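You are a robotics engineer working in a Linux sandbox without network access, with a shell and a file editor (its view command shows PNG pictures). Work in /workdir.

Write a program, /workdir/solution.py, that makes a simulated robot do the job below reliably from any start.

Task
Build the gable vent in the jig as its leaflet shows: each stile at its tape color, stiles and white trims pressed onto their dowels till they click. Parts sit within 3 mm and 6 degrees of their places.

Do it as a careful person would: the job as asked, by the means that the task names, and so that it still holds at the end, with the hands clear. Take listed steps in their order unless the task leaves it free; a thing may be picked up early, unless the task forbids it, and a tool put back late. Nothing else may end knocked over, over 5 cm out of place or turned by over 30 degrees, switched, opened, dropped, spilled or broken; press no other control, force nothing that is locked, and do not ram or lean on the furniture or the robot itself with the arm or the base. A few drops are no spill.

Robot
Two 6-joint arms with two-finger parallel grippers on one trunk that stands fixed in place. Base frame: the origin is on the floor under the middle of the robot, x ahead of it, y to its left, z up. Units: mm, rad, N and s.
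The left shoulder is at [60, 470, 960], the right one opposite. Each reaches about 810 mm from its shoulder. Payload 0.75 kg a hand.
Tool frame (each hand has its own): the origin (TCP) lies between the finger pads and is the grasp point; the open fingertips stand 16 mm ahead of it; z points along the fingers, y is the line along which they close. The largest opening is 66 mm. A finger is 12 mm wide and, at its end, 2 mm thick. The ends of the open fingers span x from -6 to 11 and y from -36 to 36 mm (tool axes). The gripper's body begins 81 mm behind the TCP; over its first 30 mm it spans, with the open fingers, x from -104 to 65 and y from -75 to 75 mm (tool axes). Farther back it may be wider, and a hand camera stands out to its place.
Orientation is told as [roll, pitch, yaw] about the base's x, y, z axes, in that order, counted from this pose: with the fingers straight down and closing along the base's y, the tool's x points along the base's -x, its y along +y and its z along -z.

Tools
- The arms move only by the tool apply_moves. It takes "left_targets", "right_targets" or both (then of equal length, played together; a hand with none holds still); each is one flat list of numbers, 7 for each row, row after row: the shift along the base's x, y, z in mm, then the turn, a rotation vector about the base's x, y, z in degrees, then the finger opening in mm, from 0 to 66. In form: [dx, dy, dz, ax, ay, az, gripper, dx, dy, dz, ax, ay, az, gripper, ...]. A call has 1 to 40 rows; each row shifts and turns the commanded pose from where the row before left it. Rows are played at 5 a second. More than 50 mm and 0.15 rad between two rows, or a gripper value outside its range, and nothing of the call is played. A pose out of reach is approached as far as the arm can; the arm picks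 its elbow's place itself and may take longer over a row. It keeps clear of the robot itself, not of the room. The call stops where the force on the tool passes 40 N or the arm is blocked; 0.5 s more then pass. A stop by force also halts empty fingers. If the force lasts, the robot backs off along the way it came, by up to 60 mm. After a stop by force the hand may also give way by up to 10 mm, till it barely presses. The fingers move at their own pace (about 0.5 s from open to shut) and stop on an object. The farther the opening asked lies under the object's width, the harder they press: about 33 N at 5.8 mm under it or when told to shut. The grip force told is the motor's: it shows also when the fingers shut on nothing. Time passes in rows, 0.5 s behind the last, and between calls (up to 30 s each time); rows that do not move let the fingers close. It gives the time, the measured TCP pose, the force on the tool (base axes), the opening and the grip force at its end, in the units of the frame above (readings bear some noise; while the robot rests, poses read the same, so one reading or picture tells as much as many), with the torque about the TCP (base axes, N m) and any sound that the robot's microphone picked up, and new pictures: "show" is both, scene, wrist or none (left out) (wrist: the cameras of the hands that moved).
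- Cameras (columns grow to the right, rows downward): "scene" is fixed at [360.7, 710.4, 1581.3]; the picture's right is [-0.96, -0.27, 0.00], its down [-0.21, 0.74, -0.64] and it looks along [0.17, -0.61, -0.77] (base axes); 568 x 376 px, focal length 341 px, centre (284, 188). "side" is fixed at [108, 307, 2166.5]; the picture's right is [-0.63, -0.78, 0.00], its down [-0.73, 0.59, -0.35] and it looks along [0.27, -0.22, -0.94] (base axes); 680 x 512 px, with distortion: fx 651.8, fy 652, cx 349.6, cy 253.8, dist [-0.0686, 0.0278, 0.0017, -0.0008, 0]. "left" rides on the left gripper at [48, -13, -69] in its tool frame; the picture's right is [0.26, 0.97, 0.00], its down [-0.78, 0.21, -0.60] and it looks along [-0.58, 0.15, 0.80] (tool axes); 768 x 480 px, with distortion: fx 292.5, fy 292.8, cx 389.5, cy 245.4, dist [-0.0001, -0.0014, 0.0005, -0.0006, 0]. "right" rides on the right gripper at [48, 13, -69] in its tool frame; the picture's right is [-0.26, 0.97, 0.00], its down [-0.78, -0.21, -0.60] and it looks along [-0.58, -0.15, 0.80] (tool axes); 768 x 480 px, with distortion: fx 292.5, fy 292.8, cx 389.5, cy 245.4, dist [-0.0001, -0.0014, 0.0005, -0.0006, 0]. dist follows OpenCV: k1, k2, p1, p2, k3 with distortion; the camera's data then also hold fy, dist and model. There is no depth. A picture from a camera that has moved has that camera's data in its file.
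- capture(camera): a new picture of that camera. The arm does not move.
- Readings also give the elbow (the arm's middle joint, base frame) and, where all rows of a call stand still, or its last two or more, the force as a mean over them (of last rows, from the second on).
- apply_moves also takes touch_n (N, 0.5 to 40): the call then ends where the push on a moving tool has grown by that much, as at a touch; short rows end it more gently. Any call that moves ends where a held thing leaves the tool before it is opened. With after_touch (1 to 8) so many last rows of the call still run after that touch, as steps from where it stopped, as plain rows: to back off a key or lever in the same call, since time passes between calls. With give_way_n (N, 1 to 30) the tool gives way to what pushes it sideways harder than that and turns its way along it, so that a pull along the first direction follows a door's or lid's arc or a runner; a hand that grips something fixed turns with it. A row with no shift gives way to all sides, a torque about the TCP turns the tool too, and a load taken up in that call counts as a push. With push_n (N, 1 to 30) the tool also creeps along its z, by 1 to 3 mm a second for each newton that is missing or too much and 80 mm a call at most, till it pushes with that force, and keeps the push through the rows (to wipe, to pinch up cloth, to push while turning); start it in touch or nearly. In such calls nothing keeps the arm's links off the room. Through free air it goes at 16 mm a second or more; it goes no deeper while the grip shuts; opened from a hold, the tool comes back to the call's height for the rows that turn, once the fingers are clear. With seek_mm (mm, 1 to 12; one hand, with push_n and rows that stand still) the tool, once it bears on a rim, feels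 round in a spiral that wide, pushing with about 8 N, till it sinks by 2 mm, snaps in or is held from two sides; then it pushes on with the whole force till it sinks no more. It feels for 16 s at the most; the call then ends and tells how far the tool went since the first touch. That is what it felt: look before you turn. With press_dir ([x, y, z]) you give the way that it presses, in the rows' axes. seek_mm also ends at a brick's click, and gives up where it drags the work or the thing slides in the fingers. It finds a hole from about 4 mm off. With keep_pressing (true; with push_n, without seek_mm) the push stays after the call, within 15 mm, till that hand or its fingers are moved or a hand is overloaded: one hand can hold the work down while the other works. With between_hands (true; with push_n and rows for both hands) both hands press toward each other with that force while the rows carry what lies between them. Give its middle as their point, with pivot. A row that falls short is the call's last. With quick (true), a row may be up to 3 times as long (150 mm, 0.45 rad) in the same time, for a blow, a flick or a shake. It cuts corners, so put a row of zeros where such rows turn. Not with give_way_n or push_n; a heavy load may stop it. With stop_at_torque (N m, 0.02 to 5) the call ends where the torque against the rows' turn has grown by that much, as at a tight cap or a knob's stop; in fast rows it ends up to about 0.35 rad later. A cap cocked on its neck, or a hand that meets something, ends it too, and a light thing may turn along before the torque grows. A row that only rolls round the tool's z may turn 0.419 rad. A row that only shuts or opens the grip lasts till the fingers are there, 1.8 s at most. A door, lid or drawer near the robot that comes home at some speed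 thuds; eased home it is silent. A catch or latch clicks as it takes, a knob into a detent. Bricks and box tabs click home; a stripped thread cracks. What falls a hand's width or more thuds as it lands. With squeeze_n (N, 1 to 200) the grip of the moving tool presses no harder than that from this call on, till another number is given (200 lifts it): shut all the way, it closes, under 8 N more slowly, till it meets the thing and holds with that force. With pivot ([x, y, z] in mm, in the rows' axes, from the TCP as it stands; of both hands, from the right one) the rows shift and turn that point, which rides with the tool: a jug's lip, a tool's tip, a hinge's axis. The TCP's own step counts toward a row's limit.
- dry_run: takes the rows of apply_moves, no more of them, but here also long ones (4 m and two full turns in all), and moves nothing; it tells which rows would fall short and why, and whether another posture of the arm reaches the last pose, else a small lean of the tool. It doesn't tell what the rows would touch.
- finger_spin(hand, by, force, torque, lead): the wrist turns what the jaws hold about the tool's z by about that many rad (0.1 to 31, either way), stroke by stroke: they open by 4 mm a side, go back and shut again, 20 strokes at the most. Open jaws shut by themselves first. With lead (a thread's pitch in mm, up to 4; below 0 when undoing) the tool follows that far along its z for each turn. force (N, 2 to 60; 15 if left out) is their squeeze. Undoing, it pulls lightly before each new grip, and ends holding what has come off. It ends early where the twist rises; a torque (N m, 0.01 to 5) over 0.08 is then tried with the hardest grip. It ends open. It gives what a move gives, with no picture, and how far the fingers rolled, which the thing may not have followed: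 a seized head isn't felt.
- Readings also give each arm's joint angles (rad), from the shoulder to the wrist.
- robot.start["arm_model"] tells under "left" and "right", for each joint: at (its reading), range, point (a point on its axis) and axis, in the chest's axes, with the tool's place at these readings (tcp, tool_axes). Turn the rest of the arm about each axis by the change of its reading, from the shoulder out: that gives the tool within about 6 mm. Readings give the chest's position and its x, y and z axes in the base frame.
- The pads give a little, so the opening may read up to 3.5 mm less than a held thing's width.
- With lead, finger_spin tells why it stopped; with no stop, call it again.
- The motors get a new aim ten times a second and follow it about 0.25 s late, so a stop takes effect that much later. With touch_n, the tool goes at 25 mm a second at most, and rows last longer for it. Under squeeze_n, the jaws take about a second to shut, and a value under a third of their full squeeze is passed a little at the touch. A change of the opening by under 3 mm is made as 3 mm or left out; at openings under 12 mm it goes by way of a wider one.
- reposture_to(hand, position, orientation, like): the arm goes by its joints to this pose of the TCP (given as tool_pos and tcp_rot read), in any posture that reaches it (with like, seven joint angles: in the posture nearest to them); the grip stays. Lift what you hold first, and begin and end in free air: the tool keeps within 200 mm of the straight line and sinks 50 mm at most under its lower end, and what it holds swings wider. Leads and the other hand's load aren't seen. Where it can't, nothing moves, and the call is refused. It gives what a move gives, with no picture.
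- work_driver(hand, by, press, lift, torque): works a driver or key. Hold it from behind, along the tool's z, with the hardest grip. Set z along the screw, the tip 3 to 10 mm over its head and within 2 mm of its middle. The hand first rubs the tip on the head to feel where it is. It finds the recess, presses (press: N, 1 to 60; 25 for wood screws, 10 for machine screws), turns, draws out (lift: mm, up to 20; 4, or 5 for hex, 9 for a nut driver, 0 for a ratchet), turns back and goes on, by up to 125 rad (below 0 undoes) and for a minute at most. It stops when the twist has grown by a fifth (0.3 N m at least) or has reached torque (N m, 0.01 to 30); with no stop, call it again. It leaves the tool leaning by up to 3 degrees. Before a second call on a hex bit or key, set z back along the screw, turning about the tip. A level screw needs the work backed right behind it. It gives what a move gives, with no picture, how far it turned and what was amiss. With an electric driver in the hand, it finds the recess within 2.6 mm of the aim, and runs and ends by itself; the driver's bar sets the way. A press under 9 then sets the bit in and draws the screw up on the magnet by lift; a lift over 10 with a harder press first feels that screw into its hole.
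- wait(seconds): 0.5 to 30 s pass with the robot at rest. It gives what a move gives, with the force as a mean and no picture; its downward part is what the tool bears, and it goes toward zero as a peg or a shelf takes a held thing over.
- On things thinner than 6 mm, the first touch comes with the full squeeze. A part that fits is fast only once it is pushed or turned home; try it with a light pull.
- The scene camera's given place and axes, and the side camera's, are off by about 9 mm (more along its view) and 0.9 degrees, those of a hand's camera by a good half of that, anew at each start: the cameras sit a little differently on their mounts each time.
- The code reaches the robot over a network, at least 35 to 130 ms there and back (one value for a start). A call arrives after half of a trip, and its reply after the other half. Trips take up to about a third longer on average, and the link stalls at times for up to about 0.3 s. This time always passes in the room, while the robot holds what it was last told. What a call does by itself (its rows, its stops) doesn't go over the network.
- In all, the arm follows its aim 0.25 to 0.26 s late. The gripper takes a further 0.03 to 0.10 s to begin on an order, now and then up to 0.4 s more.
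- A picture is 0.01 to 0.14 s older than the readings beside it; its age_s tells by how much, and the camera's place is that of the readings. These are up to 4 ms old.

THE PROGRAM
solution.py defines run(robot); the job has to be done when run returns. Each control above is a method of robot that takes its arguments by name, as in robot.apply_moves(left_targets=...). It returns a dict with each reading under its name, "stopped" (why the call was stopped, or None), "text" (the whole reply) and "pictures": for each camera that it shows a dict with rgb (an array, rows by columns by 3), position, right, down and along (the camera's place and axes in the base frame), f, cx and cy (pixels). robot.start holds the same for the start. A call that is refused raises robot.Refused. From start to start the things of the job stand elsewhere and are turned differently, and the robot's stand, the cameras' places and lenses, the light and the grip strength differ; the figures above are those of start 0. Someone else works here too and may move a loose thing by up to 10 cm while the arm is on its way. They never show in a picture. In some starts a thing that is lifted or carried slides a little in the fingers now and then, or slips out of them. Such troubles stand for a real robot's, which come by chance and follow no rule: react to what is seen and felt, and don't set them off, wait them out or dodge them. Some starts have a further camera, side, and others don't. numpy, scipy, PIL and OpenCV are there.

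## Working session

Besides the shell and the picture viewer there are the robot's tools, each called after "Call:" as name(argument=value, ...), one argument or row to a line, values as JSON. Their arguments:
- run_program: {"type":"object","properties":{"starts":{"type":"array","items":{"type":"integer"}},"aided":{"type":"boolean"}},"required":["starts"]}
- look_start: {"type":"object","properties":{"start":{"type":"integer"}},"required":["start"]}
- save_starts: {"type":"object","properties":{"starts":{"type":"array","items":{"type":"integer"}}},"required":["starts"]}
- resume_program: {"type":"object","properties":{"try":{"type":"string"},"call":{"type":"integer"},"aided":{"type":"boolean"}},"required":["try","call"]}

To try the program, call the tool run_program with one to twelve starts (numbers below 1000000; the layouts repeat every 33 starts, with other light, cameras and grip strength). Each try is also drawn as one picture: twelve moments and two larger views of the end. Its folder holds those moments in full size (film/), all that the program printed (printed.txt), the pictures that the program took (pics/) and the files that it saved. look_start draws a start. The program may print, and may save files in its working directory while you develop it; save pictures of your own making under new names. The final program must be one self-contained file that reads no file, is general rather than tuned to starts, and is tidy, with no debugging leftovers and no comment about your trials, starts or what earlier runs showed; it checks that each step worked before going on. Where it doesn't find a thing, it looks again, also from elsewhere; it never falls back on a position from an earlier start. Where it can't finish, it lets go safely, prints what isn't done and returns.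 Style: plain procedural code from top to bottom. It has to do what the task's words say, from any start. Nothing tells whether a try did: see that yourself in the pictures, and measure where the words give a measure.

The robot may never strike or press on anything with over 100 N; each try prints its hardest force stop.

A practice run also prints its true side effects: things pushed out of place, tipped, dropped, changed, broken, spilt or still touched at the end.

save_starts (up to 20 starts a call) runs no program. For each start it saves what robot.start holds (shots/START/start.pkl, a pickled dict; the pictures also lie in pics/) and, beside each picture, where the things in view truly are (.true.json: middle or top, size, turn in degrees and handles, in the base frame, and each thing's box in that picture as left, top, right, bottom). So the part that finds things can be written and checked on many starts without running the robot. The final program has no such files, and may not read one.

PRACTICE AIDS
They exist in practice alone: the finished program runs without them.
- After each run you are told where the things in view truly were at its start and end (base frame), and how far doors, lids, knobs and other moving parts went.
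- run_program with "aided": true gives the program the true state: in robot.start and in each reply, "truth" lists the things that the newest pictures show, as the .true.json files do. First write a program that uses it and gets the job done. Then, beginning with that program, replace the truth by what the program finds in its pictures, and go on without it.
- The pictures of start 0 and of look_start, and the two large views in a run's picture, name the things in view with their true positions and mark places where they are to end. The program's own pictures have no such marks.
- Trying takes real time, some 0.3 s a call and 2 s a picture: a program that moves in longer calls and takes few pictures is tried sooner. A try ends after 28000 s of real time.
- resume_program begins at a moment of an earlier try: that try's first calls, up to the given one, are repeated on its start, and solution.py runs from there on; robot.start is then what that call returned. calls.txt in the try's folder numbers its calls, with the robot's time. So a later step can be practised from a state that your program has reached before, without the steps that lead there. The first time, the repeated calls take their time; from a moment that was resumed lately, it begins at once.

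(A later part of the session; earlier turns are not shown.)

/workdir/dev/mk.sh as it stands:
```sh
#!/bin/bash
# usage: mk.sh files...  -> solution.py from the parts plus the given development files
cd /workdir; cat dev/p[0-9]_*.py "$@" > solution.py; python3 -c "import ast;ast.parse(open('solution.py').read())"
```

```bash
cd /workdir && wc -l dev/p*.py && sed -n 1,420p dev/p9_handle.py
```

```text
    66 dev/p1_geom.py
   163 dev/p2_shapes.py
   239 dev/p3_vision.py
   139 dev/p4_arm.py
   356 dev/p5_move.py
   282 dev/p6_look.py
   422 dev/p7_find.py
   279 dev/p8_plan.py
   703 dev/p9_handle.py
  2649 total


# ---------------------------------------------------------------- taking, passing and setting down

def holder(world, part):
    return next((arm for arm in world.arms if arm.held is part), None)


def grasp_in_hand(world, arm):
    """The planned grasp that is nearest to how the part sits in the hand."""
    return int(np.argmin(grasp_distances(grasps_of(world, arm.held.kind), inv(arm.hold))))


def firmly_held(arm):
    """Whether enough of the pads' length is still on the part."""
    line = carry(inv(arm.hold), np.arange(FINGER_TIP - 0.5, -14, -1)[:, None] * EZ)
    shape = arm.held.shape
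    return arm.width < 7 or ((line > shape.lo) & (line < shape.hi)).all(1).sum() > (7 if "trim" in arm.held.kind else 13)


def best_opening(world, arm, part, tool, width, widest=12):
    """The opening that leaves the fingers most room between the part and its neighbours."""
    gaps = np.arange(3.0, widest + 1)
    openings = np.minimum(width + 2 * gaps, WIDE_OPEN)
    others = boxes_of(standing(world, [part]))
    room = [box_clearance(placed_balls(tool, finger_balls(opening)), others) for opening in openings]
    gaps = np.minimum(gaps, 3 + 0.6 / (abs(tool[2, 1]) + 0.01))
    return openings[np.argmax(np.minimum(gaps, np.array(room) + 1.5) + 0.01 * gaps)]


def close_on(world, arm, part, grasp, width):
    set_grip(world, arm, 0)
    print("      closed", arm.side, round(arm.opening, 1), "of", width, "squeeze", arm.squeeze)  #dev
    if not width - 4 < arm.opening < width + 2.5:
        set_grip(world, arm, width + 16)
        raise Setback("the fingers did not close on the %s" % part.kind)
    arm.held, arm.hold, arm.width, arm.unseen, arm.misses = part, inv(grasp), width, 0, 0
    part.T = tool_at(arm) @ arm.hold


def let_go(world, arm, up=0.0):
    """Opens the hand and draws it back."""
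    part, arm.held = arm.held, None
    set_grip(world, arm, best_opening(world, arm, part, tool_at(arm), arm.width, 8))
    clear = shift(0, 0, up) @ tool_at(arm) @ shift(0, 0, -BACK_OFF)
    glide(world, arm, clear, pace=8)
    print("      let go", round(arm.opening, 1), (tool_at(arm) - clear)[:3, 3].round(1), arm.force)  #dev
    if tool_miss(arm, clear) > 12:
        take_command(world, arm)
        glide(world, arm, clear, pace=8)


def shut_fingers(world, arm):
    """Shuts the empty hand, clear of anything that it could catch."""
    if arm.grip > 0:
        if hand_room(world, arm, arm.q[None], np.zeros(1), [])[0] < 12:
            print("      lift to shut", hand_room(world, arm, arm.q[None], np.zeros(1), []))  #dev
            glide(world, arm, shift(0, 0, 20) @ tool_at(arm), pace=6, learn=0)
        set_grip(world, arm, 0)
        if arm.opening > 3:
            set_grip(world, arm, arm.opening + 12)
            raise Setback("something is between the %s fingers" % arm.side)


def see_resting(world, part, views):
    """Checks that a part still rests where it was thought to, and measures it there. The newest view comes first."""
    start = part.T
    if part.rack is not None:
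        load = [part] + [p for p in world.parts if p.rack is part.rack and p is not part]
        starts = [(b, b.T) for b in load + [part.rack]]
        seen = fit_rack(world, part.rack, load, views, COARSE)[0] > 0.55
    else:
        starts = [(part, start)]
        prior = dict(sigma=(6, 6, 2, 1.5, 1.5, 3), axes=start[:3, :3].T)
        seen = fit_from(world, part, [start], views, prior) > 0.5
    shares = [edges_found(view, part, solids(world, [part]))[0].mean() for view in views]
    print("      resting", part.kind, err6(part.T, start), np.array(shares), seen)  #dev
    if not seen or shares[0] < max(0.5, 0.7 * max(shares)):
        for body, T in starts:
            body.T = T
        part.astray = True
        raise Setback("the %s is no longer where it was" % part.kind)


def pick_up(world, plan):
    arm, part, grasps = plan.arm, plan.part, grasps_of(world, plan.part.kind)
    grasp, width = grasps.T[plan.grasp], grasps.width[plan.grasp]

    def tool():
        return shift(middle_of(part)) @ spin(EZ, plan.skew) @ shift(-middle_of(part)) @ part.T @ grasp

    arm.grip = WIDE_OPEN
    make_room(world, arm, [tool()])
    side_view = go_and_look(world, arm, part, distances=(150, 280))
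    see_resting(world, part, [side_view])
    travel(world, arm, raised(tool(), 42) @ shift(0, 0, -15))
    views = [take_view(world, arm), side_view]
    see_resting(world, part, views)
    if is_upside_down(world, views, part):
        part.T = part.T @ turn_over(part)
        raise Setback("the %s lies the other way up" % part.kind)
    arm.grip = WIDE_OPEN if abs(plan.skew) > 1 else best_opening(world, arm, part, tool(), width)
    hover(world, arm, raised(tool(), 33) @ shift(0, 0, -5), 1.5)
    part.astray = True
    glide(world, arm, tool(), pace=6)
    if settle(world, arm, tool(), 1.3, 3) > 6:
        raise Setback("the hand does not get round the %s" % part.kind)
    close_on(world, arm, part, grasp, width)
    part.rack, part.astray = None, False
    glide(world, arm, raised(tool_at(arm), 42) if part.way_out is None else shift(part.way_out) @ tool_at(arm), pace=5)
    part.way_out = None


def passing_pose(world, giver, taker, grasp, width, opening):
    """A pose of the held part at which the other hand can take it with this grasp, or None."""
    part, passes = giver.held, grasps_of(world, giver.held.kind).passes
    poses, best = passes.poses, None
    for spread in (1.0, 0.5, 0.0):
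        given, taken = poses @ inv(giver.hold), poses @ grasp
        q1, cost1 = reach_cost(giver, given, given @ shift(0, 0, -BACK_OFF))
        q2, cost2 = reach_cost(taker, taken, taken @ shift(0, 0, -BACK_OFF - 20))
        lever = poses[:, :2, 3] - given[:, :2, 3]
        cost = cost1 + cost2 + (poses[:, 2, 3] - 880) / 150 + np.linalg.norm(lever, axis=1) / 100
        if may_swivel(part.kind, min(width, giver.width)):
            cost[~as_seated(world, poses)] = np.inf
        good = []
        for k in np.argsort(cost)[:min(25, np.isfinite(cost).sum())]:
            balls1, balls2 = own_balls(giver, q1[k]), arm_balls(taker, q2[k], hand_balls(opening))
            links = min(ball_clearance(balls1[-6:], balls2), ball_clearance(balls2[-6:], balls1))
            if min(room_clearance(world, np.vstack([balls1, balls2])) - 15, links) > 15 and poses[k, 0, 3] > world.frame.T[0, 3] - 110:
                good.append(poses[k])
        if not good:
            return best
        best = good[0]
        poses = np.array([best] + [nudged(T, spread * world.dice.normal(0, (25, 25, 25, 0.25, 0.25, 0.25)), T[:3, 3])
                                   for T in good[:4] for _ in range(80)])
    return best


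def pass_over(world, giver, index):
    part, taker, grasps = giver.held, other_arm(world, giver), grasps_of(world, giver.held.kind)
    grasp, width = grasps.T[index], grasps.width[index]
    opening = min(width + 22, WIDE_OPEN)
    place = passing_pose(world, giver, taker, grasp, width, opening)
    if place is None:
        raise Setback("no room to pass the %s over" % part.kind)
    travel(world, giver, place @ inv(giver.hold))
    taker.grip = WIDE_OPEN
    own_view = take_view(world, giver)
    side_view = go_and_look(world, taker, part, [own_view], distances=(140, 260))
    see_held(world, giver, [side_view, own_view])
    taker.grip = max(opening, 45)
    travel(world, taker, part.T @ grasp @ shift(0, 0, -BACK_OFF - 20))
    see_held(world, giver, [take_view(world, taker), side_view, take_view(world, giver)])
    target = part.T @ grasp
    if ball_clearance(placed_balls(target, hand_balls(opening)), placed_balls(tool_at(giver), hand_balls(giver.opening))) < 3:
        raise Setback("the hands would meet")
    taker.grip = opening
    hover(world, taker, target @ shift(0, 0, -34), 2.0)
    glide(world, taker, target, pace=7)
    settle(world, taker, target, 1.2, 4)
    close_on(world, taker, part, grasp, width)
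    let_go(world, giver)
    glide(world, giver, tool_at(giver) @ shift(0, 0, -20))


def set_down(world, arm, place):
    part = arm.held
    travel(world, arm, shift(0, 0, 35) @ place @ inv(arm.hold))
    own_view = take_view(world, arm)
    see_held(world, arm, [own_view, go_and_look(world, other_arm(world, arm), part, [own_view], distances=(150, 450))])
    hover(world, arm, shift(0, 0, 8) @ place @ inv(arm.hold), 1.5)
    glide(world, arm, shift(0, 0, -1.5) @ place @ inv(arm.hold), pace=3, learn=0)
    part.T, arm.hold = place, inv(tool_at(arm)) @ place
    let_go(world, arm, 20)


def lay_down(world, arm):
    """Lowers the held part onto a free spot of the table, however it sits in the hand, and lets go."""
    part = arm.held
    rests = [on_table(part.kind, spin(EX, roll)) for roll in (0, 90, 180, 270)]
    tools = shift(0, 0, 28) @ free_places(world, part, rests, 3000) @ inv(arm.hold)
    q, cost = reach_cost(arm, tools, shift(0, 0, 40) @ tools, tools @ shift(0, 0, -BACK_OFF))
    rows = np.flatnonzero(np.isfinite(cost))
    room = np.minimum(hand_room(world, arm, q[rows], np.full(len(rows), min(arm.width + 12, WIDE_OPEN)), [part]), 30)
    if not (room > 0).any():
        raise Setback("no place to lay the %s down" % part.kind)
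    best = np.argmin(np.where(room > 0, cost[rows] - room, np.inf))
    travel(world, arm, shift(0, 0, 40) @ tools[rows[best]])
    send(world, arm, [shift(0, 0, -down) @ arm.aim for down in np.arange(4, 42 + room[best], 4)], touch_n=12)
    part.astray = True
    let_go(world, arm, 20)


def fingertip_poses(world, way, count):
    """Tool poses, leaning this way and that, that put the shut fingertips on the origin from against `way`."""
    z = unit(way + world.dice.normal(0, 0.6, (count, 3)))
    x = unit(np.cross(world.dice.normal(size=(count, 3)), z))
    tools = np.tile(np.eye(4), (count, 1, 1))
    tools[:, :3, :3] = np.stack([x, np.cross(z, x), z], -1)
    tools[:, :3, 3] = -FINGER_TIP * z - way * (5 * np.abs(x @ way))[:, None]
    return tools[z @ way > 0.45]


def shoves(part):
    """Pushes on the sides of a lying part: where the fingertips meet it, and the part's moves along the way."""
    middle, along = middle_of(part), unit(part.T[:3, 0] * (1, 1, 0))
    across, corners = np.cross(EZ, along), corners_of(part)
    half, thick = np.ptp(corners @ along) / 2, np.ptp(corners @ across) / 2

    def foot(spot, way):
        """A point just outside the part's side, a little over its underside there."""
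        line = spot + 6 * way + np.arange(-80.0, 40)[:, None] * EZ
        local = carry(inv(part.T), line)
        within = ((local > part.shape.lo) & (local < part.shape.hi)).all(1)
        return np.r_[spot[:2], line[within, 2].min(initial=middle[2]) + 3] - 3 * way

    options = []
    for side in (-1, 1):
        for far in (20, 35, 50, 70, 95, 125, 160):
            steps = np.r_[-14, np.linspace(0, far, far // 10 + 2)]
            for way, reach in ((side * along, half), (side * across, thick)):
                options.append(Bag(at=foot(middle - reach * way, way), far=far, moves=[shift(s * way) for s in steps]))
            for x in (-0.75 * half, 0.75 * half) if far < half else ():
                lever = x + half * half / (3 * x)
                pivot = middle + (x - lever) * along
                options.append(Bag(at=foot(middle + x * along - side * thick * across, side * across), far=far, moves=[
                    shift(pivot) @ spin(EZ, np.degrees(side * s / lever)) @ shift(-pivot) for s in steps]))
    return options


def plan_shove(world, part, ways):
    """The best push that brings a part to where a hand can grasp it, else to a freer or nearer place, else just nudges it."""
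    start, others, best = above_table(part), [blocks_of(b) for b in standing(world, [part])], Bag(cost=np.inf)
    options = shoves(make_body(part.kind, start))
    ends = [option.moves[-1] @ start for option in options]
    gains = np.min([(resting_costs(world, arm, part, ends) + ways.cost[a]).min(1) for a, arm in enumerate(world.arms)], 0)
    for option, gain in zip(options, gains):
        poses = np.array(option.moves[1:]) @ start
        room = np.array([box_clearance(placed_balls(poses, part_balls(part.shape)), other) for other in others])
        away = np.min([np.linalg.norm(poses[:, :2, 3] - arm.shoulder[:2], axis=1) for arm in world.arms], 0)
        hindrance = np.maximum(30 - room.min(0), 0) + np.maximum(away - 560, 0) / 5
        gain = min(gain, 100 + hindrance[-1] if hindrance[-1] < hindrance[0] - 4 else np.inf) + option.far / 20
        if np.isinf(gain) or (room.min(1) < np.minimum(room[:, 0], 4) - 2).any():
            gain = world.dice.uniform(300, 330) if option.far < 25 else np.inf
        if gain >= best.cost or poses[-1, 0, 3] < min(table_edge(world) + 45, start[0, 3]):
            continue
        tips = fingertip_poses(world, -EZ, 800)
        tools = np.array([shift(carry(move, option.at)) @ tips for move in option.moves])
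        for arm in world.arms:
            q, cost = reach_cost(arm, tools[len(tools) // 2], *tools[[0, -1]], *(shift(0, 0, 40) @ tools[[0, -1]]))
            rows = np.flatnonzero(gain + cost < best.cost)
            for step, but in [(tools[0], []), (shift(0, 0, 25) @ tools[0], [])] + [(step, [part]) for step in tools[1:]]:
                rows = rows[hand_room(world, arm, joints_for(arm, step[rows]), np.zeros(len(rows)), but) > 1.5]
            if len(rows):
                k = rows[np.argmin(cost[rows] + 3 * tips[rows, 2, 2])]
                best = Bag(step="shove", cost=gain + cost[k], arm=arm, part=part, tools=tools[:, k], start=start, move=option.moves[-1])
    return best


def shove(world, plan):
    arm, part = plan.arm, plan.part
    print("  shove", arm.side, plan.cost, middle_of(part), heading(part.T), "->", (plan.move @ plan.start)[:3, 3], heading(plan.move @ plan.start))  #dev
    arm.grip = WIDE_OPEN
    make_room(world, arm, plan.tools)
    views = [go_and_look(world, arm, part, distances=(130, 220))]
    see_resting(world, part, [go_and_look(world, arm, part, views, distances=(130, 220))] + views)
    tools = shift(part.T[:3, 3] - plan.start[:3, 3]) @ plan.tools
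    shut_fingers(world, arm)
    travel(world, arm, shift(0, 0, 40) @ tools[0])
    hover(world, arm, tools[0], 1.5, pace=5)
    part.astray = True
    glide(world, arm, *tools[1:], pace=4, learn=0, touch_n=25)
    part.T = plan.move @ part.T
    clear = shift(6 * unit(tools[-2, :3, 3] - tools[-1, :3, 3])) @ tool_at(arm)
    glide(world, arm, clear, shift(0, 0, 45) @ clear, pace=6)
    find_again(world, part)


# ---------------------------------------------------------------- putting parts in

def offsets_from(place, part, level=0.0):
    """How far the two ends of a part, at its underside (level 0) or top (1), are from where they belong, in the seat's axes."""
    ends = np.array([(-0.7, 0, level), (0.7, 0, level)]) * part.shape.hi
    return carry(inv(place) @ part.T, ends) - ends


def tipping_in(place, part, rim, end):
    """Poses that lead one end of a board into its slot, push it to the slot's back and then lower the other end."""
    half = part.shape.hi[0]
    middle = SLOT_BACK - half
    steps = ((3, 3, 6), (3, -8, 6), (-2.5, -8, 6), (-2.5, -9, 0), (middle, -10, 0), (middle, -20, 0))
    return np.array([place @ shift(end * (SLOT_BACK - back), 0, rim + up) @ spin(EY, end * tilt) @ shift(-end * half, 0, 0)
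                     for back, up, tilt in steps])


def put_in(world, arm, seat, twin, tilt, release):
    """Guides the held part into its seat and lets go of it there."""
    part, observer, place, rim = arm.held, other_arm(world, arm), tilted(world, seat, tilt), seat.depth
    print("      entry", twin, tilt, release)  #dev
    arm.hold, arm.misses = arm.hold @ inv(twins(seat.kind)[int(twin)]), arm.misses + 1
    seat.snaps, seat.tries = world.snaps, seat.tries + 1
    deepest = rim - part.shape.hi[1] * np.sin(np.radians(abs(tilt)))
    ways_in = [np.array([place @ shift(0, 0, rim + up) for up in (2.5, -min(6, deepest + 2.5))])]
    if not seat.clicks:
        ways_in = [tipping_in(place, part, rim, end) for end in (1, -1)]
        room = [leeway(joints_for(arm, poses @ inv(arm.hold))).min() for poses in ways_in]
        ways_in = [ways_in[k] for k in np.argsort(room)[::-1] if room[k] >= min(max(room), 0)]

    def tool(height):
        return place @ shift(0, 0, height) @ inv(arm.hold)

    def above(distance):
        return shift(distance * place[:3, 2]) @ ways_in[0][0] @ inv(arm.hold)

    def look():
        see_held(world, arm, [take_view(world, arm), take_view(world, observer)], built(world))
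        print("      seen at", offsets_from(place, part).round(1).ravel())  #dev
        return offsets_from(place, part)

    def entered(offsets):
        depth, aside = rim - offsets[:, 2].max(), np.abs(offsets[:, :2]).max()
        if not seat.clicks:
            return depth > 12 and aside < 3 and np.ptp(offsets[:, 2]) < 6
        return (depth > 2.8 and aside < 5.5) or (depth > deepest / 2 - 0.3 and aside < 2.2)

    make_room(world, arm, [above(0), tool(release)])
    travel(world, arm, above(22))
    settle(world, arm, above(22), 2.0, 2)
    arm.claims = list(joints_for(arm, np.array([above(0), tool(release), tool(release) @ shift(0, 0, -BACK_OFF)])))
    observer.grip = WIDE_OPEN
    views = [take_view(world, arm)]
    views.append(go_and_look(world, observer, part, views, built(world), (185, 320)))
    see_held(world, arm, views, built(world))
    if part.kind == "end board" and is_upside_down(world, views, part):
        arm.hold = arm.hold @ turn_over(part)
        raise Setback("the end board is held the other way up")
    drift = np.zeros(3)
    for reach in (2.5, 3.0, 3.5, 4.5):
        if leeway(joints_for(arm, tool(release))) < -0.04 or (not firmly_held(arm) and seat.tries < 3):
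            raise Setback("the %s has shifted in the hand" % part.kind)
        hover(world, arm, above(4), pace=5)
        look()
        settle(world, arm, above(0), 0.9, 5)
        part.way_out = 32 * place[:3, 2]
        glide(world, arm, *(shift(-place[:3, :3] @ drift) @ ways_in[0][1:] @ inv(arm.hold)), pace=2.5, learn=0)
        print("      felt", offsets_from(place, part).round(1).ravel(), arm.force)  #dev
        offsets = look()
        drift = np.clip(drift + 0.5 * seat.clicks * offsets.mean(0) * (1, 1, 0), -1.5, 1.5)
        if seat.clicks and abs(tilt) < 15 and not entered(offsets):
            if not send(world, arm, [arm.aim] * 2, push_n=6, seek_mm=reach, press_dir=(-place[:3, 2]).tolist()):
                print("      seek ended", arm.force)  #dev
                take_command(world, arm)
                print("      took command", arm.force)  #dev
            offsets = look()
        if entered(offsets):
            if not seat.clicks:
                glide(world, arm, tool(max(release, offsets[:, 2].min())), tool(release), pace=4, learn=0, touch_n=20)
            elif not tilt and offsets[:, 2].min() > release + 1:
                glide(world, arm, shift((release - offsets[:, 2].mean()) * place[:3, 2]) @ tool_at(arm), pace=3, learn=0)
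            seat.part, part.way_out, arm.claims = part, (rim + 10) * place[:3, 2], []
            let_go(world, arm)
            return
        glide(world, arm, shift((rim + 14 - offsets[:, 2].min()) * place[:3, 2]) @ tool_at(arm), pace=4, learn=0)
        part.way_out = None
        ways_in.reverse()
    raise Setback("the %s does not go in" % part.kind)


def pushing_pose(world, part, point, way):
    """The cost, arm and tool pose that best put shut fingertips on a point, to push along `way`."""
    tools, best = shift(point) @ fingertip_poses(world, way, 2500), (np.inf, None, None)
    x, z = tools[:, :3, 0], tools[:, :3, 2]
    for arm in world.arms:
        q, cost = reach_cost(arm, tools, shift(-30 * way) @ tools, shift(12 * way) @ tools)
        cost += 6 * (1 - z @ way) + 2 * np.abs(x @ way) + 0.25 * np.abs(q - arm.q).max(1)
        rows = np.flatnonzero(np.isfinite(cost))
        rows = rows[hand_room(world, arm, q[rows], np.zeros(len(rows)), [part]) > 1.5]
        if len(rows) and cost[rows].min() < best[0]:
            best = cost[rows].min(), arm, tools[rows[np.argmin(cost[rows])]]
    return best


def push(world, seat, wished, force):
    """Pushes on the part's top towards its seat, as near the wished place along it as a hand can."""
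    part, place = seat.part, world.frame.T @ seat.T
    y, way = {"blue stile": -3, "green stile": 3}.get(part.kind, 0), -place[:3, 2]
    options, roll = [], (inv(place) @ part.T)[2, 1]
    y += 11 * np.sign(roll) * (abs(roll) > 0.1 and "trim" in part.kind)
    for x in wished + np.array([0, -28, 28, -56, 56] if part.shape.hi[0] > 100 else [0, -12, 12]):
        if abs(x) < part.shape.hi[0] - 15:
            cost, arm, tool = pushing_pose(world, part, carry(part.T, (x, y, part.shape.hi[2])), way)
            options.append(Bag(cost=cost + abs(x - wished) / 25, arm=arm, tool=tool, x=x))
    best = min(options, key=lambda option: option.cost)
    if best.arm is None:
        raise Setback("the %s cannot be reached for pressing" % part.kind)
    arm, tool = best.arm, best.tool
    print("      push at", best.x, "cost", round(best.cost, 1), "lean", round(np.degrees(np.arccos(tool[:3, 2] @ way))))  #dev
    seat.pushes += 1
    shut_fingers(world, arm)
    make_room(world, arm, [tool, shift(offsets_from(place, part)[:, 2].max() * way) @ tool])
    travel(world, arm, shift(-26 * way) @ tool)
    hover(world, arm, shift(-5 * way) @ tool)
    for level, rows in ((4, 6), (force, 12), (1, 8)):
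        stopped = send(world, arm, [arm.aim] * rows, push_n=level, give_way_n=2, press_dir=way.tolist())
        print("      press", arm.side, level, arm.force, err6(tool_at(arm) @ shift(0, 0, 16), tool @ shift(0, 0, 16)), (carry_tools(tool_at(arm), 16) - carry_tools(tool, 16)).round(1))  #dev
        if stopped:
            break
    glide(world, arm, shift(-30 * way) @ tool, pace=6, learn=0)


def see_seated(world, seat):
    """Measures a part that was let go in its seat. Gives the heights of its ends and how far it is off sideways."""
    part, place = seat.part, world.frame.T @ seat.T
    last, views = part.T, []
    starts = [place, last] + [place @ shift(0, 0, h) for h in np.arange(6, seat.depth + 1, 7)]
    for _ in range(2):
        part.T = place
        for arm in world.arms:
            arm.grip = WIDE_OPEN
```

```bash
cd /workdir && sed -n 420,800p dev/p9_handle.py
```

```text
            arm.grip = WIDE_OPEN
            views.append(go_and_look(world, arm, part, views, built(world, part), (120, 260)))
        if fit_from(world, part, starts, views[-2:], dict(sigma=(2, 2, 4, 3, 3, 1.5)), built(world, part), 0.75) > 0.42:
            print("      seated at", offsets_from(place, part).round(1).ravel(), err6(part.T, place)[3:])  #dev
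            offsets = np.array([offsets_from(place, part, level) for level in (0, 0.5, 1)])
            return offsets[0, :, 2], np.abs(offsets[..., :2]).max((1, 2)).min()
    seat.part, seat.pushes, part.T, part.astray = None, 0, last, True
    raise Setback("the %s is not seen in its seat" % part.kind)


def clicks_missing(world):
    return sum(seat.clicks for seat in world.seats if seat.part is not None) - world.snaps + world.pops


def drive_home(world, seat):
    """Pushes a part that is in its seat till it is all the way down and, if it is one that clicks, has clicked."""
    part = seat.part
    reach = {"end board": 55, "slat": 45, "short trim": 30}.get(part.kind, 65)

    def clicked():
        return seat.clicks and (world.snaps > seat.snaps or clicks_missing(world) <= 0)

    if seat.clicks and not clicked() and not seat.pushes and gap(part.T, world.frame.T @ seat.T)[1] < 4:
        push(world, seat, 0, 26)
    for force in (30, 30, 30, 30, 0) if seat.clicks else (6, 10, 14, 18, 0):
        heights, aside = see_seated(world, seat)
        if aside > (3.0 if seat.clicks and not clicked() else 6.0) or heights.max() > seat.depth - (0.5 if seat.clicks else 1.5):
            break
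        if heights.max() < (2.6 if seat.pushes > 2 else 1.6) and clicked() == seat.clicks:
            part.T, part.placed = world.frame.T @ seat.T, True
            return
        if force:
            end = np.sign(heights[1] - heights[0]) if np.ptp(heights) > 1.5 else (0, 1, -1)[seat.pushes % 3]
            push(world, seat, end * reach, force)
    seat.part, seat.pushes = None, 0
    raise Setback("the %s is not home" % part.kind)


def press_again(world):
    """Presses the stiles and trims that lie uppermost till whatever has popped loose has clicked again."""
    seats = [seat for seat in world.seats if seat.clicks and seat.part is not None]
    for side in (0, 1, -1):
        for k, seat in enumerate(seats):
            covered = any(np.linalg.norm(later.T[:2, 3] - seat.T[:2, 3]) < 10 for later in seats[k + 1:])
            if not covered and clicks_missing(world) > 0:
                push(world, seat, 0.45 * side * seat.part.shape.hi[0], 30)


# ---------------------------------------------------------------- after a setback

def back_off(world, arm):
    """Takes a hand that is close to something away from it."""
    here = tool_at(arm)
    ways = [shift(0, 0, up) @ here @ shift(0, 0, -back) for up, back in ((0, 50), (25, 35), (50, 0))]
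    if arm.held is not None:
        ways = ways if arm.held.way_out is None else [shift(arm.held.way_out) @ here]
        arm.held.way_out = None
    if clearance(world, arm, arm.q) < 12:
        paths = joints_for(arm, np.array([between(here, T, (0.15, 0.3, 0.6, 1)) for T in ways]))
        room = np.minimum(clearance(world, arm, paths), 15).sum(1) + 100 * np.minimum(leeway(paths).min(1), 0)
        glide(world, arm, ways[np.argmax(room)], pace=5, learn=0)
    arm.unsure = True


def look_round(world, spot):
    """Pictures of a spot on the table from several sides."""
    arm = world.arms[int(spot[1] < world.frame.T[1, 3])]
    side, target = 1 if arm.side == "left" else -1, np.r_[spot[:2], TABLE_Z + 20]
    park(world, other_arm(world, arm))
    arm.grip = WIDE_OPEN
    return [look_from(world, arm, target, target + (x, side * y, 330)) for x, y in ((-20, 10), (-150, -50), (-60, 150), (-40, -130))]


def search_again(world, part, views, area):
    """Moves a part, or its whole rack, to where the views show it. Gives whether they do."""
    if part.rack is not None:
        rest = [p for p in world.parts if p.rack is part.rack]
        if search_rack(world, part.rack, rest + [part], views, area):
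            return True
        if len(rest) > 1:
            search_rack(world, part.rack, rest, views, area)
    dump_search(world, part, views, area)  #dev
    best = 0.0
    for merit, T in search_part(world, part.kind, views, area, resting_poses(part.kind)) + search_tumbled(world, part.kind, views):
        near = best_views(views, T[:3, 3])
        fresh = outline_match(near, part.shape, T[None])[0] / len(near) if near else 0.0
        if fresh > 0.15 and merit + fresh > best:
            T = T @ turn_over(part) if "trim" in part.kind and T[2, 2] < 0 else T
            best, part.T, part.rack, part.way_out = merit + fresh, T, None, None
    return best > 0


def find_again(world, part):
    """Looks for a part that has gone astray: near where it was, then all over the table."""
    spot = middle_of(part)
    x, y = world.frame.T[:2, 3]
    caution = make_zone((230, 1000, -800, 800, 700, 805), (x - 110, x + 110, y - 160, y + 160, 700, 850))
    world.parts = [p for p in world.parts if p is not part]
    world.fixtures.append(caution)
    try:
        views = look_round(world, spot)
        found = search_again(world, part, views, np.repeat(spot[:2], 2) + (-170, 170, -170, 170))
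        for shuffle in (0.0, 1.0):
            if not found:
                views += sum((survey(world, arm, shuffle) for arm in world.arms if arm.held is None), [])
                found = search_again(world, part, views, TABLE_AREA)
        part.astray = not found
        print("   again", part.kind, found, middle_of(part), heading(part.T))  #dev
    finally:
        world.parts.append(part)
        world.fixtures = [b for b in world.fixtures if b is not caution]


def recover(world, seat):
    """Brings the hands clear, makes the grasp that failed dearer and looks for what has gone astray."""
    grasps = grasps_of(world, seat.kind)
    for arm, index in world.trying:
        grasps.penalty[world.arms.index(arm), grasp_distances(grasps, grasps.T[index]) < 25] += 1.0
    world.trying = []
    for arm in world.arms:
        arm.claims = []
    for arm in sorted(world.arms, key=lambda a: a.held is not None):
        back_off(world, arm)
    for arm in world.arms:
        if arm.held is not None and arm.unseen > 2:
            lay_down(world, arm)
    for part in list(world.parts):
        if part.astray and part is not seat.part and holder(world, part) is None:
            find_again(world, part)
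    if seat.part is None and all(p.placed for p in world.parts if p.kind == seat.kind):
        find_all(world, survey(world, world.arms[0], 1.0) + survey(world, world.arms[1], 1.0))


# ---------------------------------------------------------------- the job

MOST_SETBACKS = 14


def lies_on_frame(world, part):
    spots = placed_balls(inv(world.frame.T) @ part.T, part_balls(part.shape))
    return (np.abs(spots[:, :2]) - spots[:, 3:] < world.frame.shape.hi[:2]).all(1).any()


def plan_taking(world, parts, seat):
    """The plan for a part that lies about: to take it up, or first to shove it. One that lies on the frame comes first."""
    parts = [part for part in parts if lies_on_frame(world, part)] or parts
    for by_table in (False, True):
        ways = plan_ways(world, parts[0], seat, by_table)
        plan = plan_pick(world, parts, ways)
        if plan.cost < 11:
            break
    shoving = [plan_shove(world, part, ways) for part in parts if plan.cost > 45 and part.rack is None]
    return min([plan] + shoving, key=lambda p: p.cost)


def plan_holding(world, arm, seat):
    """The plan for the part in the hand: to put it in as it is held, or first to change the grasp."""
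    at = world.arms.index(arm), grasp_in_hand(world, arm)
    seating = seating_costs(world, arm, arm.held, seat, Bag(T=inv(arm.hold)[None], width=np.array([arm.width])), 0.03)
    for by_table in (False, True):
        ways = plan_ways(world, arm.held, seat, by_table)
        direct = seating.cost[0] + 2 * ways.holding[at] + 5 * arm.misses ** 2 + 20 * (not firmly_held(arm))
        if min(direct, ways.regrasp[at]) < 11:
            break
    plan = Bag(cost=min(direct, ways.regrasp[at]), arm=arm, grasp=at[1], entry=seating.entry[0], choice=ways.choice[at], places=ways.places)
    plan.step = "put in" if direct <= ways.regrasp[at] else ways.move[at]
    return plan


def next_move(world, seat):
    """Does the next thing that brings a part towards the seat."""
    if seat.part is not None:
        return drive_home(world, seat)
    parts = [p for p in world.parts if p.kind == seat.kind and not p.placed and not p.astray]
    arm = next((a for a in world.arms if a.held is not None), None)
    if arm is None and not parts:
        raise Setback("no %s is found" % seat.kind)
    plan = plan_taking(world, parts, seat) if arm is None else plan_holding(world, arm, seat)
    if not np.isfinite(plan.cost):
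        if arm is not None:
            lay_down(world, arm)
        else:
            parts[world.dice.integers(len(parts))].astray = True
        raise Setback("no way found to bring the %s to its seat" % seat.kind)
    if plan.step == "shove":
        return shove(world, plan)
    print("  plan", seat.kind, plan.arm.side, gtxt(grasps_of(world, seat.kind), plan.grasp), round(plan.cost, 1), plan.step, world.robot.n)  #dev
    world.trying = [(other_arm(world, arm), plan.choice) if plan.step == "pass" else (plan.arm, plan.grasp)]
    if plan.step == "pick up":
        pick_up(world, plan)
    elif plan.step == "put in":
        put_in(world, arm, seat, *plan.entry)
    elif plan.step == "pass":
        pass_over(world, arm, plan.choice)
    else:
        set_down(world, arm, plan.places[plan.choice])


def is_filled(seat):
    return seat.part is not None and seat.part.placed


def fill(world, seat):
    """Gets a part into the seat, whatever goes wrong on the way. Gives whether that worked."""
    grasps_of(world, seat.kind).penalty[:] = 0
    troubled, setbacks = False, 0
    for _ in range(60):
        try:
            if troubled:
                recover(world, seat)
                troubled = False
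            if is_filled(seat):
                press_again(world)
                break
            next_move(world, seat)
        except world.troubles as trouble:
            print("%s: %s" % (seat.kind, trouble))
            if isinstance(trouble, ValueError): import traceback; print(traceback.format_exc(limit=-4))  #dev
            print("SETBACK", world.robot.n, world.n, truth_now(world, seat.kind))  #dev
            troubled, setbacks = True, setbacks + 1
            if setbacks > MOST_SETBACKS:
                break
    return is_filled(seat)


def get_to_know(world):
    """Finds the frame, measures both arms against it and finds all the parts."""
    left, right = world.arms
    stand = make_zone((-400, 180, -620, 620, 500, 875), *[(-10, 130, y - 70, y + 70, 800, 1010) for y in (-470, 470)])
    world.fixtures = [stand, make_zone((230, 1000, -800, 800, 700, 830), (640, 1000, -450, 450, 700, 1020))]
    park(world, right)
    if not (find_frame(world, left) or find_frame(world, right)):
        raise Setback("the frame was not found")
    x, y = world.frame.T[:2, 3]
    behind = make_zone((x + 170, 1000, y - 400, y + 400, 700, 880), (x + 215, 1000, y - 400, y + 400, 700, 1020))
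    over_table = make_zone((230, 1000, -800, 800, 700, 810))
    world.fixtures = [stand, world.frame, behind, over_table]
    views = []
    for count, arm in enumerate(world.arms):
        park(world, other_arm(world, arm))
        views += learn_arm(world, arm, world.arms[:count + 1]) + survey(world, arm)
    for _ in range(3):
        refresh(views)
        if find_all(world, views):
            break
        views += survey(world, left, 1.0) + survey(world, right, 1.0)
    leaflet_seen = any(b.kind == "leaflet" for b in world.fixtures)
    world.fixtures = [b for b in world.fixtures if b is not over_table and not (leaflet_seen and b is behind)]


def finish(world):
    """Lays down what a hand still holds and draws both arms back."""
    for arm in sorted(world.arms, key=lambda a: a.held is None):
        for action in (back_off, lay_down, lay_down, park):
            try:
                if action is not lay_down or arm.held is not None:
                    action(world, arm)
            except world.troubles as trouble:
                print("%s arm: %s" % (arm.side, trouble))


def make_world(robot):
    return Bag(robot=robot, arms=[make_arm(side, robot.start) for side in ("left", "right")],
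               frame=make_body("frame"), seats=leaflet_seats(), fixtures=[], parts=[], grasps={}, trying=[],
               snaps=0, pops=0, dice=np.random.default_rng(0), troubles=(Setback, robot.Refused, ValueError))


def run(robot):
    world = make_world(robot)
    try:
        get_to_know(world)
        for seat in world.seats:
            if not fill(world, seat):
                break
    except world.troubles as trouble:
        print(trouble)
    finish(world)
    missing = [seat.kind for seat in world.seats if not is_filled(seat)]
    if missing:
        print("Not done: " + ", ".join(missing))
    elif clicks_missing(world) > 0:
        print("Not done: a part that popped loose has not clicked again")
    else:
        print("The vent is built.")
```

```bash
cd /workdir && grep -n "plan long trim\|SETBACK\|long trim:" runs/034_start240/log.txt | cut -c1-220; cat dev/x11.py; cat dev/rs.sh
```

```text
472:  plan long trim left w40x-20a30 21.8 pick up 682
480:  plan long trim left w40x-20a30 21.8 pass 696
492:  plan long trim right w40x60a-40 16.9 put in 715
509:long trim: the right hand does not get to its place
510:SETBACK 749 228 [([656.0, -20.0, 814.0], -90, [797.0, 831.0]), ([556.0, 417.0, 749.0], 6, [740.0, 758.0])]
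511:  plan long trim right w40x60a-40 23.7 put in 751
561:long trim: the long trim does not go in
562:SETBACK 819 246 [([657.0, -16.0, 827.0], -90, [810.0, 844.0]), ([556.0, 417.0, 749.0], 6, [740.0, 758.0])]
563:  plan long trim right w40x60a-40 30.1 pass 821
575:  plan long trim left w40x-99a50 21.8 put in 843
625:long trim: the long trim does not go in
626:SETBACK 909 269 [([656.0, -18.0, 818.0], -90, [801.0, 834.0]), ([556.0, 417.0, 749.0], 6, [740.0, 758.0])]
627:  plan long trim left w40x-99a50 27.3 pass 911
639:  plan long trim right w40x60a-30 17.9 put in 930
669:  plan long trim left w40x-20a20 5.4 pick up 972
677:  plan long trim left w40x-20a20 5.2 put in 982
def main(world):
    if not RESUME:
        get_to_know(world); mark(world,'known')
    S=[s for st in world.steps for s in st]
    for k in (0,1,2,3,9):
        seat=S[k]
        if not fill(world,seat): builtins.print('GAVE UP',k,seat.kind); break
        mark(world,f'seat{k}')
    else: builtins.print('DONE')
    finish(world)
#!/bin/bash
# usage: rs.sh NNN_startS/mark main.py   (mark "-" = no resume)
cd /workdir; dev/mk.sh dev/xlib.py $2
if [ "$1" != "-" ]; then sed -i "s#^RESUME=None#RESUME='$1'#" solution.py; grep "MARK $(basename $1) " runs/$(dirname $1)/log.txt; fi
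```

```bash
cd /workdir && sed -n 492,668p runs/034_start240/log.txt | cut -c1-200
```

```text
  plan long trim right w40x60a-40 16.9 put in 715
      entry 0.0 24.0 5.0
      slip guess [-2.2  0.   1.1 -0.   1.5 -0. ]
   223 fit long trim right 0.95 79 0.85 269 7.16
   224 fit long trim left 0.81 190 0.85 269 7.16
      hold change [-2.2  1.4  1.8 -0.1  0.7 -0.1]
      slip guess [ 0.3  0.  -0.2  0.  -0.6 -0. ]
   225 fit long trim right 0.94 75 0.92 270 6.23
   226 fit long trim left 0.91 195 0.92 270 6.23
      hold change [-0.4 -0.2  0.3 -0.1 -0.   0. ]
      seen at [-0.6 -0.5 14.5 -0.6 -0.8 14.4]
      felt [-1.1  3.5 12.  -1.1  3.2 10.8] [-8.6 -3.2  1.3]
      slip guess [ 0.3  0.  -0.3  0.  -0.4 -0. ]
   227 fit long trim right 0.93 75 0.91 274 5.91
   228 fit long trim left 0.91 199 0.91 274 5.91
      hold change [ 0.1 -0.3  0.2 -0.1 -0.  -0. ]
      seen at [-1.   3.2 12.1 -1.   2.8 11. ]
long trim: the right hand does not get to its place
SETBACK 749 228 [([656.0, -20.0, 814.0], -90, [797.0, 831.0]), ([556.0, 417.0, 749.0], 6, [740.0, 758.0])]
  plan long trim right w40x60a-40 23.7 put in 751
      entry 0.0 24.0 5.0
      slip guess [-9.6 -0.  -0.8 -0.   0.6  0. ]
   229 fit long trim right 0.96 78 0.74 251 7.31
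   230 fit long trim left 0.67 173 0.74 251 7.31
      hold change [ 0.3  0.2 -0.5  0.  -0.2  0.1]
      slip guess [-10.3  -0.   -0.5  -0.    0.4   0. ]
   231 fit long trim right 0.95 76 0.81 256 6.93
   232 fit long trim left 0.77 180 0.81 256 6.93
      hold change [ 0.2 -0.8  0.1 -0.2 -0.1  0. ]
      seen at [-0.5 -0.2 16.1 -0.5 -0.5 16.5]
      felt [-2.3  4.6 10.9 -2.3  3.3 10.6] [-10.3  -5.6   4.2]
      slip guess [-9.3  0.  -0.7 -0.   0.3  0. ]
   233 fit long trim right 0.96 75 0.78 240 6.98
   234 fit long trim left 0.71 165 0.78 240 6.98
      hold change [ 0.6 -0.3  0.3  0.   0.  -0.1]
      seen at [-1.7  4.5 11.1 -1.7  2.9 10.9]
      slip guess [-11.3  -0.   -0.6  -0.    1.2   0. ]
   235 fit long trim right 0.95 75 0.8 252 6.87
   236 fit long trim left 0.75 177 0.8 252 6.87
      hold change [ 0.3 -0.  -0.  -0.   0.1 -0.1]
      seen at [ 0.7  0.8 16.   0.7  0.2 15.6]
      felt [ 0.   3.3 11.7  0.   3.1 11.1] [-6.5 -2.5  0.9]
      slip guess [ 8.8  0.  -2.1 -0.   1.1  0. ]
   237 fit long trim right 0.96 75 0.77 236 6.62
   238 fit long trim left 0.71 161 0.77 236 6.62
      hold change [-0.3 -0.2 -0.   0.  -0.1  0.1]
      seen at [-0.3  3.  11.6 -0.3  2.9 11.2]
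      slip guess [-0.   0.  -2.  -0.   1.3  0. ]
   239 fit long trim right 0.99 77 0.8 249 6.57
   240 fit long trim left 0.74 172 0.8 249 6.57
      hold change [-0.2  0.1  0.1  0.1  0.1 -0. ]
      seen at [ 0.2 -0.6 14.8  0.2 -0.8 14.6]
      felt [ 0.1 -0.2 10.4  0.1 -0.1  8. ] [1.9 0.1 6.8]
      slip guess [-13.   -0.   -2.   -0.    0.6   0. ]
   241 fit long trim right 0.95 74 0.77 231 5.9
   242 fit long trim left 0.71 157 0.77 231 5.9
      hold change [ 0.1  0.7 -0.1 -0.  -0.3 -0. ]
      seen at [0.2 0.6 9.8 0.2 0.5 8.3]
      slip guess [ 0.   0.  -1.7  0.  -0.3 -0. ]
   243 fit long trim right 0.95 74 0.77 235 6.08
   244 fit long trim left 0.7 161 0.77 235 6.08
      hold change [-0.2 -0.3 -0.4  0.  -0.3  0.1]
      seen at [ 0.3 -2.3 15.5  0.3 -1.8 16. ]
      felt [-1.5  3.5 13.5 -1.5  3.  12. ] [-4.7 -1.8  0.1]
      slip guess [-8.4  0.  -1.6 -0.   0.2  0. ]
   245 fit long trim right 0.96 76 0.76 236 7.1
   246 fit long trim left 0.69 160 0.76 236 7.1
      hold change [ 0.4 -0.2 -0.  -0.1 -0.2  0. ]
      seen at [-1.   3.2 13.1 -1.   2.7 12.2]
long trim: the long trim does not go in
SETBACK 819 246 [([657.0, -16.0, 827.0], -90, [810.0, 844.0]), ([556.0, 417.0, 749.0], 6, [740.0, 758.0])]
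  plan long trim right w40x60a-40 30.1 pass 821
      slip guess [-0.1  0.  -1.2 -0.   0.7  0. ]
   247 fit long trim left 0.91 221 0.93 299 0.68
   248 fit long trim right 1.0 78 0.93 299 0.68
      hold change [ 0.1  1.1 -1.1  0.6  0.3  0.1]
      slip guess [-0.   0.   1.  -0.  -0.4  0. ]
   249 fit long trim left 0.93 149 0.93 451 1.66
   250 fit long trim left 0.91 223 0.93 451 1.66
   251 fit long trim right 0.98 79 0.93 451 1.66
      hold change [-1.2  0.1  0.4  0.   0.  -0.1]
      closed left 39.4 of 40.0 squeeze 33.0
      let go 54.4 [-0.1  0.  -1.7] [ 4.3  1.9 -1.8]
  plan long trim left w40x-99a50 21.8 put in 843
      entry 0.0 24.0 5.0
      slip guess [34.  -0.   2.7  0.  -2.   0. ]
   252 fit long trim left 0.97 87 0.85 244 7.29
   253 fit long trim right 0.8 157 0.85 244 7.29
      hold change [ 1.4 -1.1  2.2 -0.5 -0.5 -0.4]
      slip guess [ 1.8  0.  -2.1  0.  -0.8 -0. ]
   254 fit long trim left 0.96 86 0.82 279 7.78
   255 fit long trim right 0.77 193 0.82 279 7.78
      hold change [ 0.1  0.1  0.5 -0.5  0.1 -0.2]
      seen at [-0.3  0.2 15.  -0.3 -0.6 14.1]
      felt [ 1.7  1.  10.5  1.7 -0.6 11.8] [-8.3  2.9  1.5]
      slip guess [ 1.4  0.1 -2.2  0.  -0.3 -0. ]
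   256 fit long trim left 0.97 87 0.83 287 7.81
   257 fit long trim right 0.78 200 0.83 287 7.81
      hold change [-0.1  0.2 -0.2 -0.   0.1 -0. ]
      seen at [ 1.7  1.2 10.5  1.6 -0.5 11.5]
      slip guess [ 1.8  0.1 -2.7  0.  -0.1 -0. ]
   258 fit long trim left 0.97 87 0.82 279 7.72
   259 fit long trim right 0.76 192 0.82 279 7.72
      hold change [-0.3 -0.2 -0.5 -0.1  0.3  0. ]
      seen at [-1.  -0.3 16.1 -1.  -0.8 14.9]
      felt [ 0.2  0.5  9.8  0.2 -0.7 10.5] [-10.5   5.3   3.9]
      slip guess [ 0.   0.1 -2.8  0.  -0.6 -0. ]
   260 fit long trim left 0.97 87 0.84 290 7.84
   261 fit long trim right 0.79 203 0.84 290 7.84
      hold change [ 0.1  0.2 -0.2 -0.   0.1 -0. ]
      seen at [ 0.3  0.8  9.8  0.3 -0.6 10.1]
      slip guess [ 2.2  0.1 -3.   0.  -1.  -0. ]
   262 fit long trim left 0.98 88 0.81 276 7.9
   263 fit long trim right 0.75 188 0.81 276 7.9
      hold change [ 0.1 -0.1 -0.   0.1  0.  -0. ]
      seen at [ 0.1  0.3 16.5  0.1  0.1 16.8]
      felt [ 1.5  0.7  9.8  1.5 -0.7 11.5] [-9.4  5.2  2.6]
      slip guess [ 0.6  0.  -2.3  0.  -0.3 -0. ]
   264 fit long trim left 0.96 87 0.84 290 8.04
   265 fit long trim right 0.79 203 0.84 290 8.04
      hold change [-0.1 -0.   0.  -0.1  0.  -0.1]
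      seen at [ 1.4  0.8  9.9  1.4 -0.9 11.5]
      slip guess [ 1.7  0.1 -2.3  0.  -0.7 -0. ]
   266 fit long trim left 0.96 87 0.81 278 7.64
   267 fit long trim right 0.75 191 0.81 278 7.64
      hold change [ 0.1 -0.1 -0.4 -0.2  0.1  0.1]
      seen at [ 1.  -0.6 15.1  1.  -0.2 14.5]
      felt [ 0.5  0.3  9.3  0.5 -1.1 10.1] [-11.2   4.5   4.8]
      slip guess [ 1.1  0.1 -2.7  0.  -0.  -0. ]
   268 fit long trim left 0.98 88 0.84 291 8.79
   269 fit long trim right 0.79 203 0.84 291 8.79
      hold change [-0.2  0.5  0.1  0.1  0.1  0.1]
      seen at [ 0.3  0.7  9.6  0.3 -0.5  9.9]
long trim: the long trim does not go in
SETBACK 909 269 [([656.0, -18.0, 818.0], -90, [801.0, 834.0]), ([556.0, 417.0, 749.0], 6, [740.0, 758.0])]
  plan long trim left w40x-99a50 27.3 pass 911
      slip guess [ 7.4  0.1 -1.7  0.  -0.4 -0. ]
   270 fit long trim right 0.94 306 0.94 392 1.11
   271 fit long trim left 0.97 86 0.94 392 1.11
      hold change [ 0.2  1.1 -2.1  0.3 -0.1  0.2]
      slip guess [ 0.2  0.   0.1 -0.   0.   0. ]
   272 fit long trim right 0.96 109 0.94 500 2.93
   273 fit long trim right 0.94 305 0.94 500 2.93
   274 fit long trim left 0.93 86 0.94 500 2.93
      hold change [-0.6 -1.8 -0.3 -0.1 -0.1 -0.2]
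      closed right 39.4 of 40.0 squeeze 33.7
      let go 56.4 [-0.4 -2.4 -3.5] [ 3.3 -2.8 -1.5]
  plan long trim right w40x60a-30 17.9 put in 930
      entry 0.0 24.0 5.0
      slip guess [-17.   -0.    0.6   0.    0.1   0. ]
   275 fit long trim right 0.95 82 0.92 278 5.47
   276 fit long trim left 0.91 196 0.92 278 5.47
      hold change [ 0.4  0.2  2.3 -0.4  0.6  0.2]
      slip guess [-0.8  0.  -2.2 -0.  -0.2 -0. ]
   277 fit long trim right 0.91 78 0.9 233 5.02
   278 fit long trim left 0.9 155 0.9 233 5.02
      hold change [ 0.4  0.4 -0.2 -0.4  0.1 -0.1]
      seen at [-0.6  2.2 18.2 -0.6  1.8 17. ]
      felt [-0.5  1.   9.5 -0.5  1.1  9.5] [-11.4  -5.5   2.6]
      slip guess [-8.1  0.  -1.2 -0.  -0.7 -0. ]
   279 fit long trim right 0.91 78 0.91 230 4.93
   280 fit long trim left 0.91 152 0.91 230 4.93
      hold change [ 0.  -0.4 -0.2 -0.1 -0.   0.1]
      seen at [-0.5  0.5  9.3 -0.5  0.9  9.3]
      let go 50.4 [-2.3 -0.4 -5.1] [ 5.4  3.7 -1. ]
   281 fit long trim left 0.96 253 0.96 631 7.08
   282 fit long trim right 0.96 378 0.96 631 7.08
      seated at [1.  0.1 2.5 1.  0.4 1.3] [0.4 0.3 0.1]
      push at 0 cost 4.2 lean 51
      press right 4 [ 0.8 -0.2  1.5] [ 0.6 -9.8 -2.2  2.1  0.1  0.3] [3.2 3.3 8.9]
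  >> 965 heard: snap
      press right 30 [-5.9 -4.4 21.2] [ -3.  -11.4  17.8   8.1   0.3   0.4] [14.6 15.3 -3. ]
      press right 1 [4.4 3.1 7. ] [-2.4 -6.2 10.6  5.2  0.1  0.6] [ 8.   9.4 -2.3]
   283 fit long trim left 0.99 234 0.95 610 11.61
   284 fit long trim right 0.93 376 0.95 610 11.61
      seated at [0.4 0.8 1.5 0.4 1.7 0.2] [-0.2  0.4  0.2]
MARK seat9 972
```

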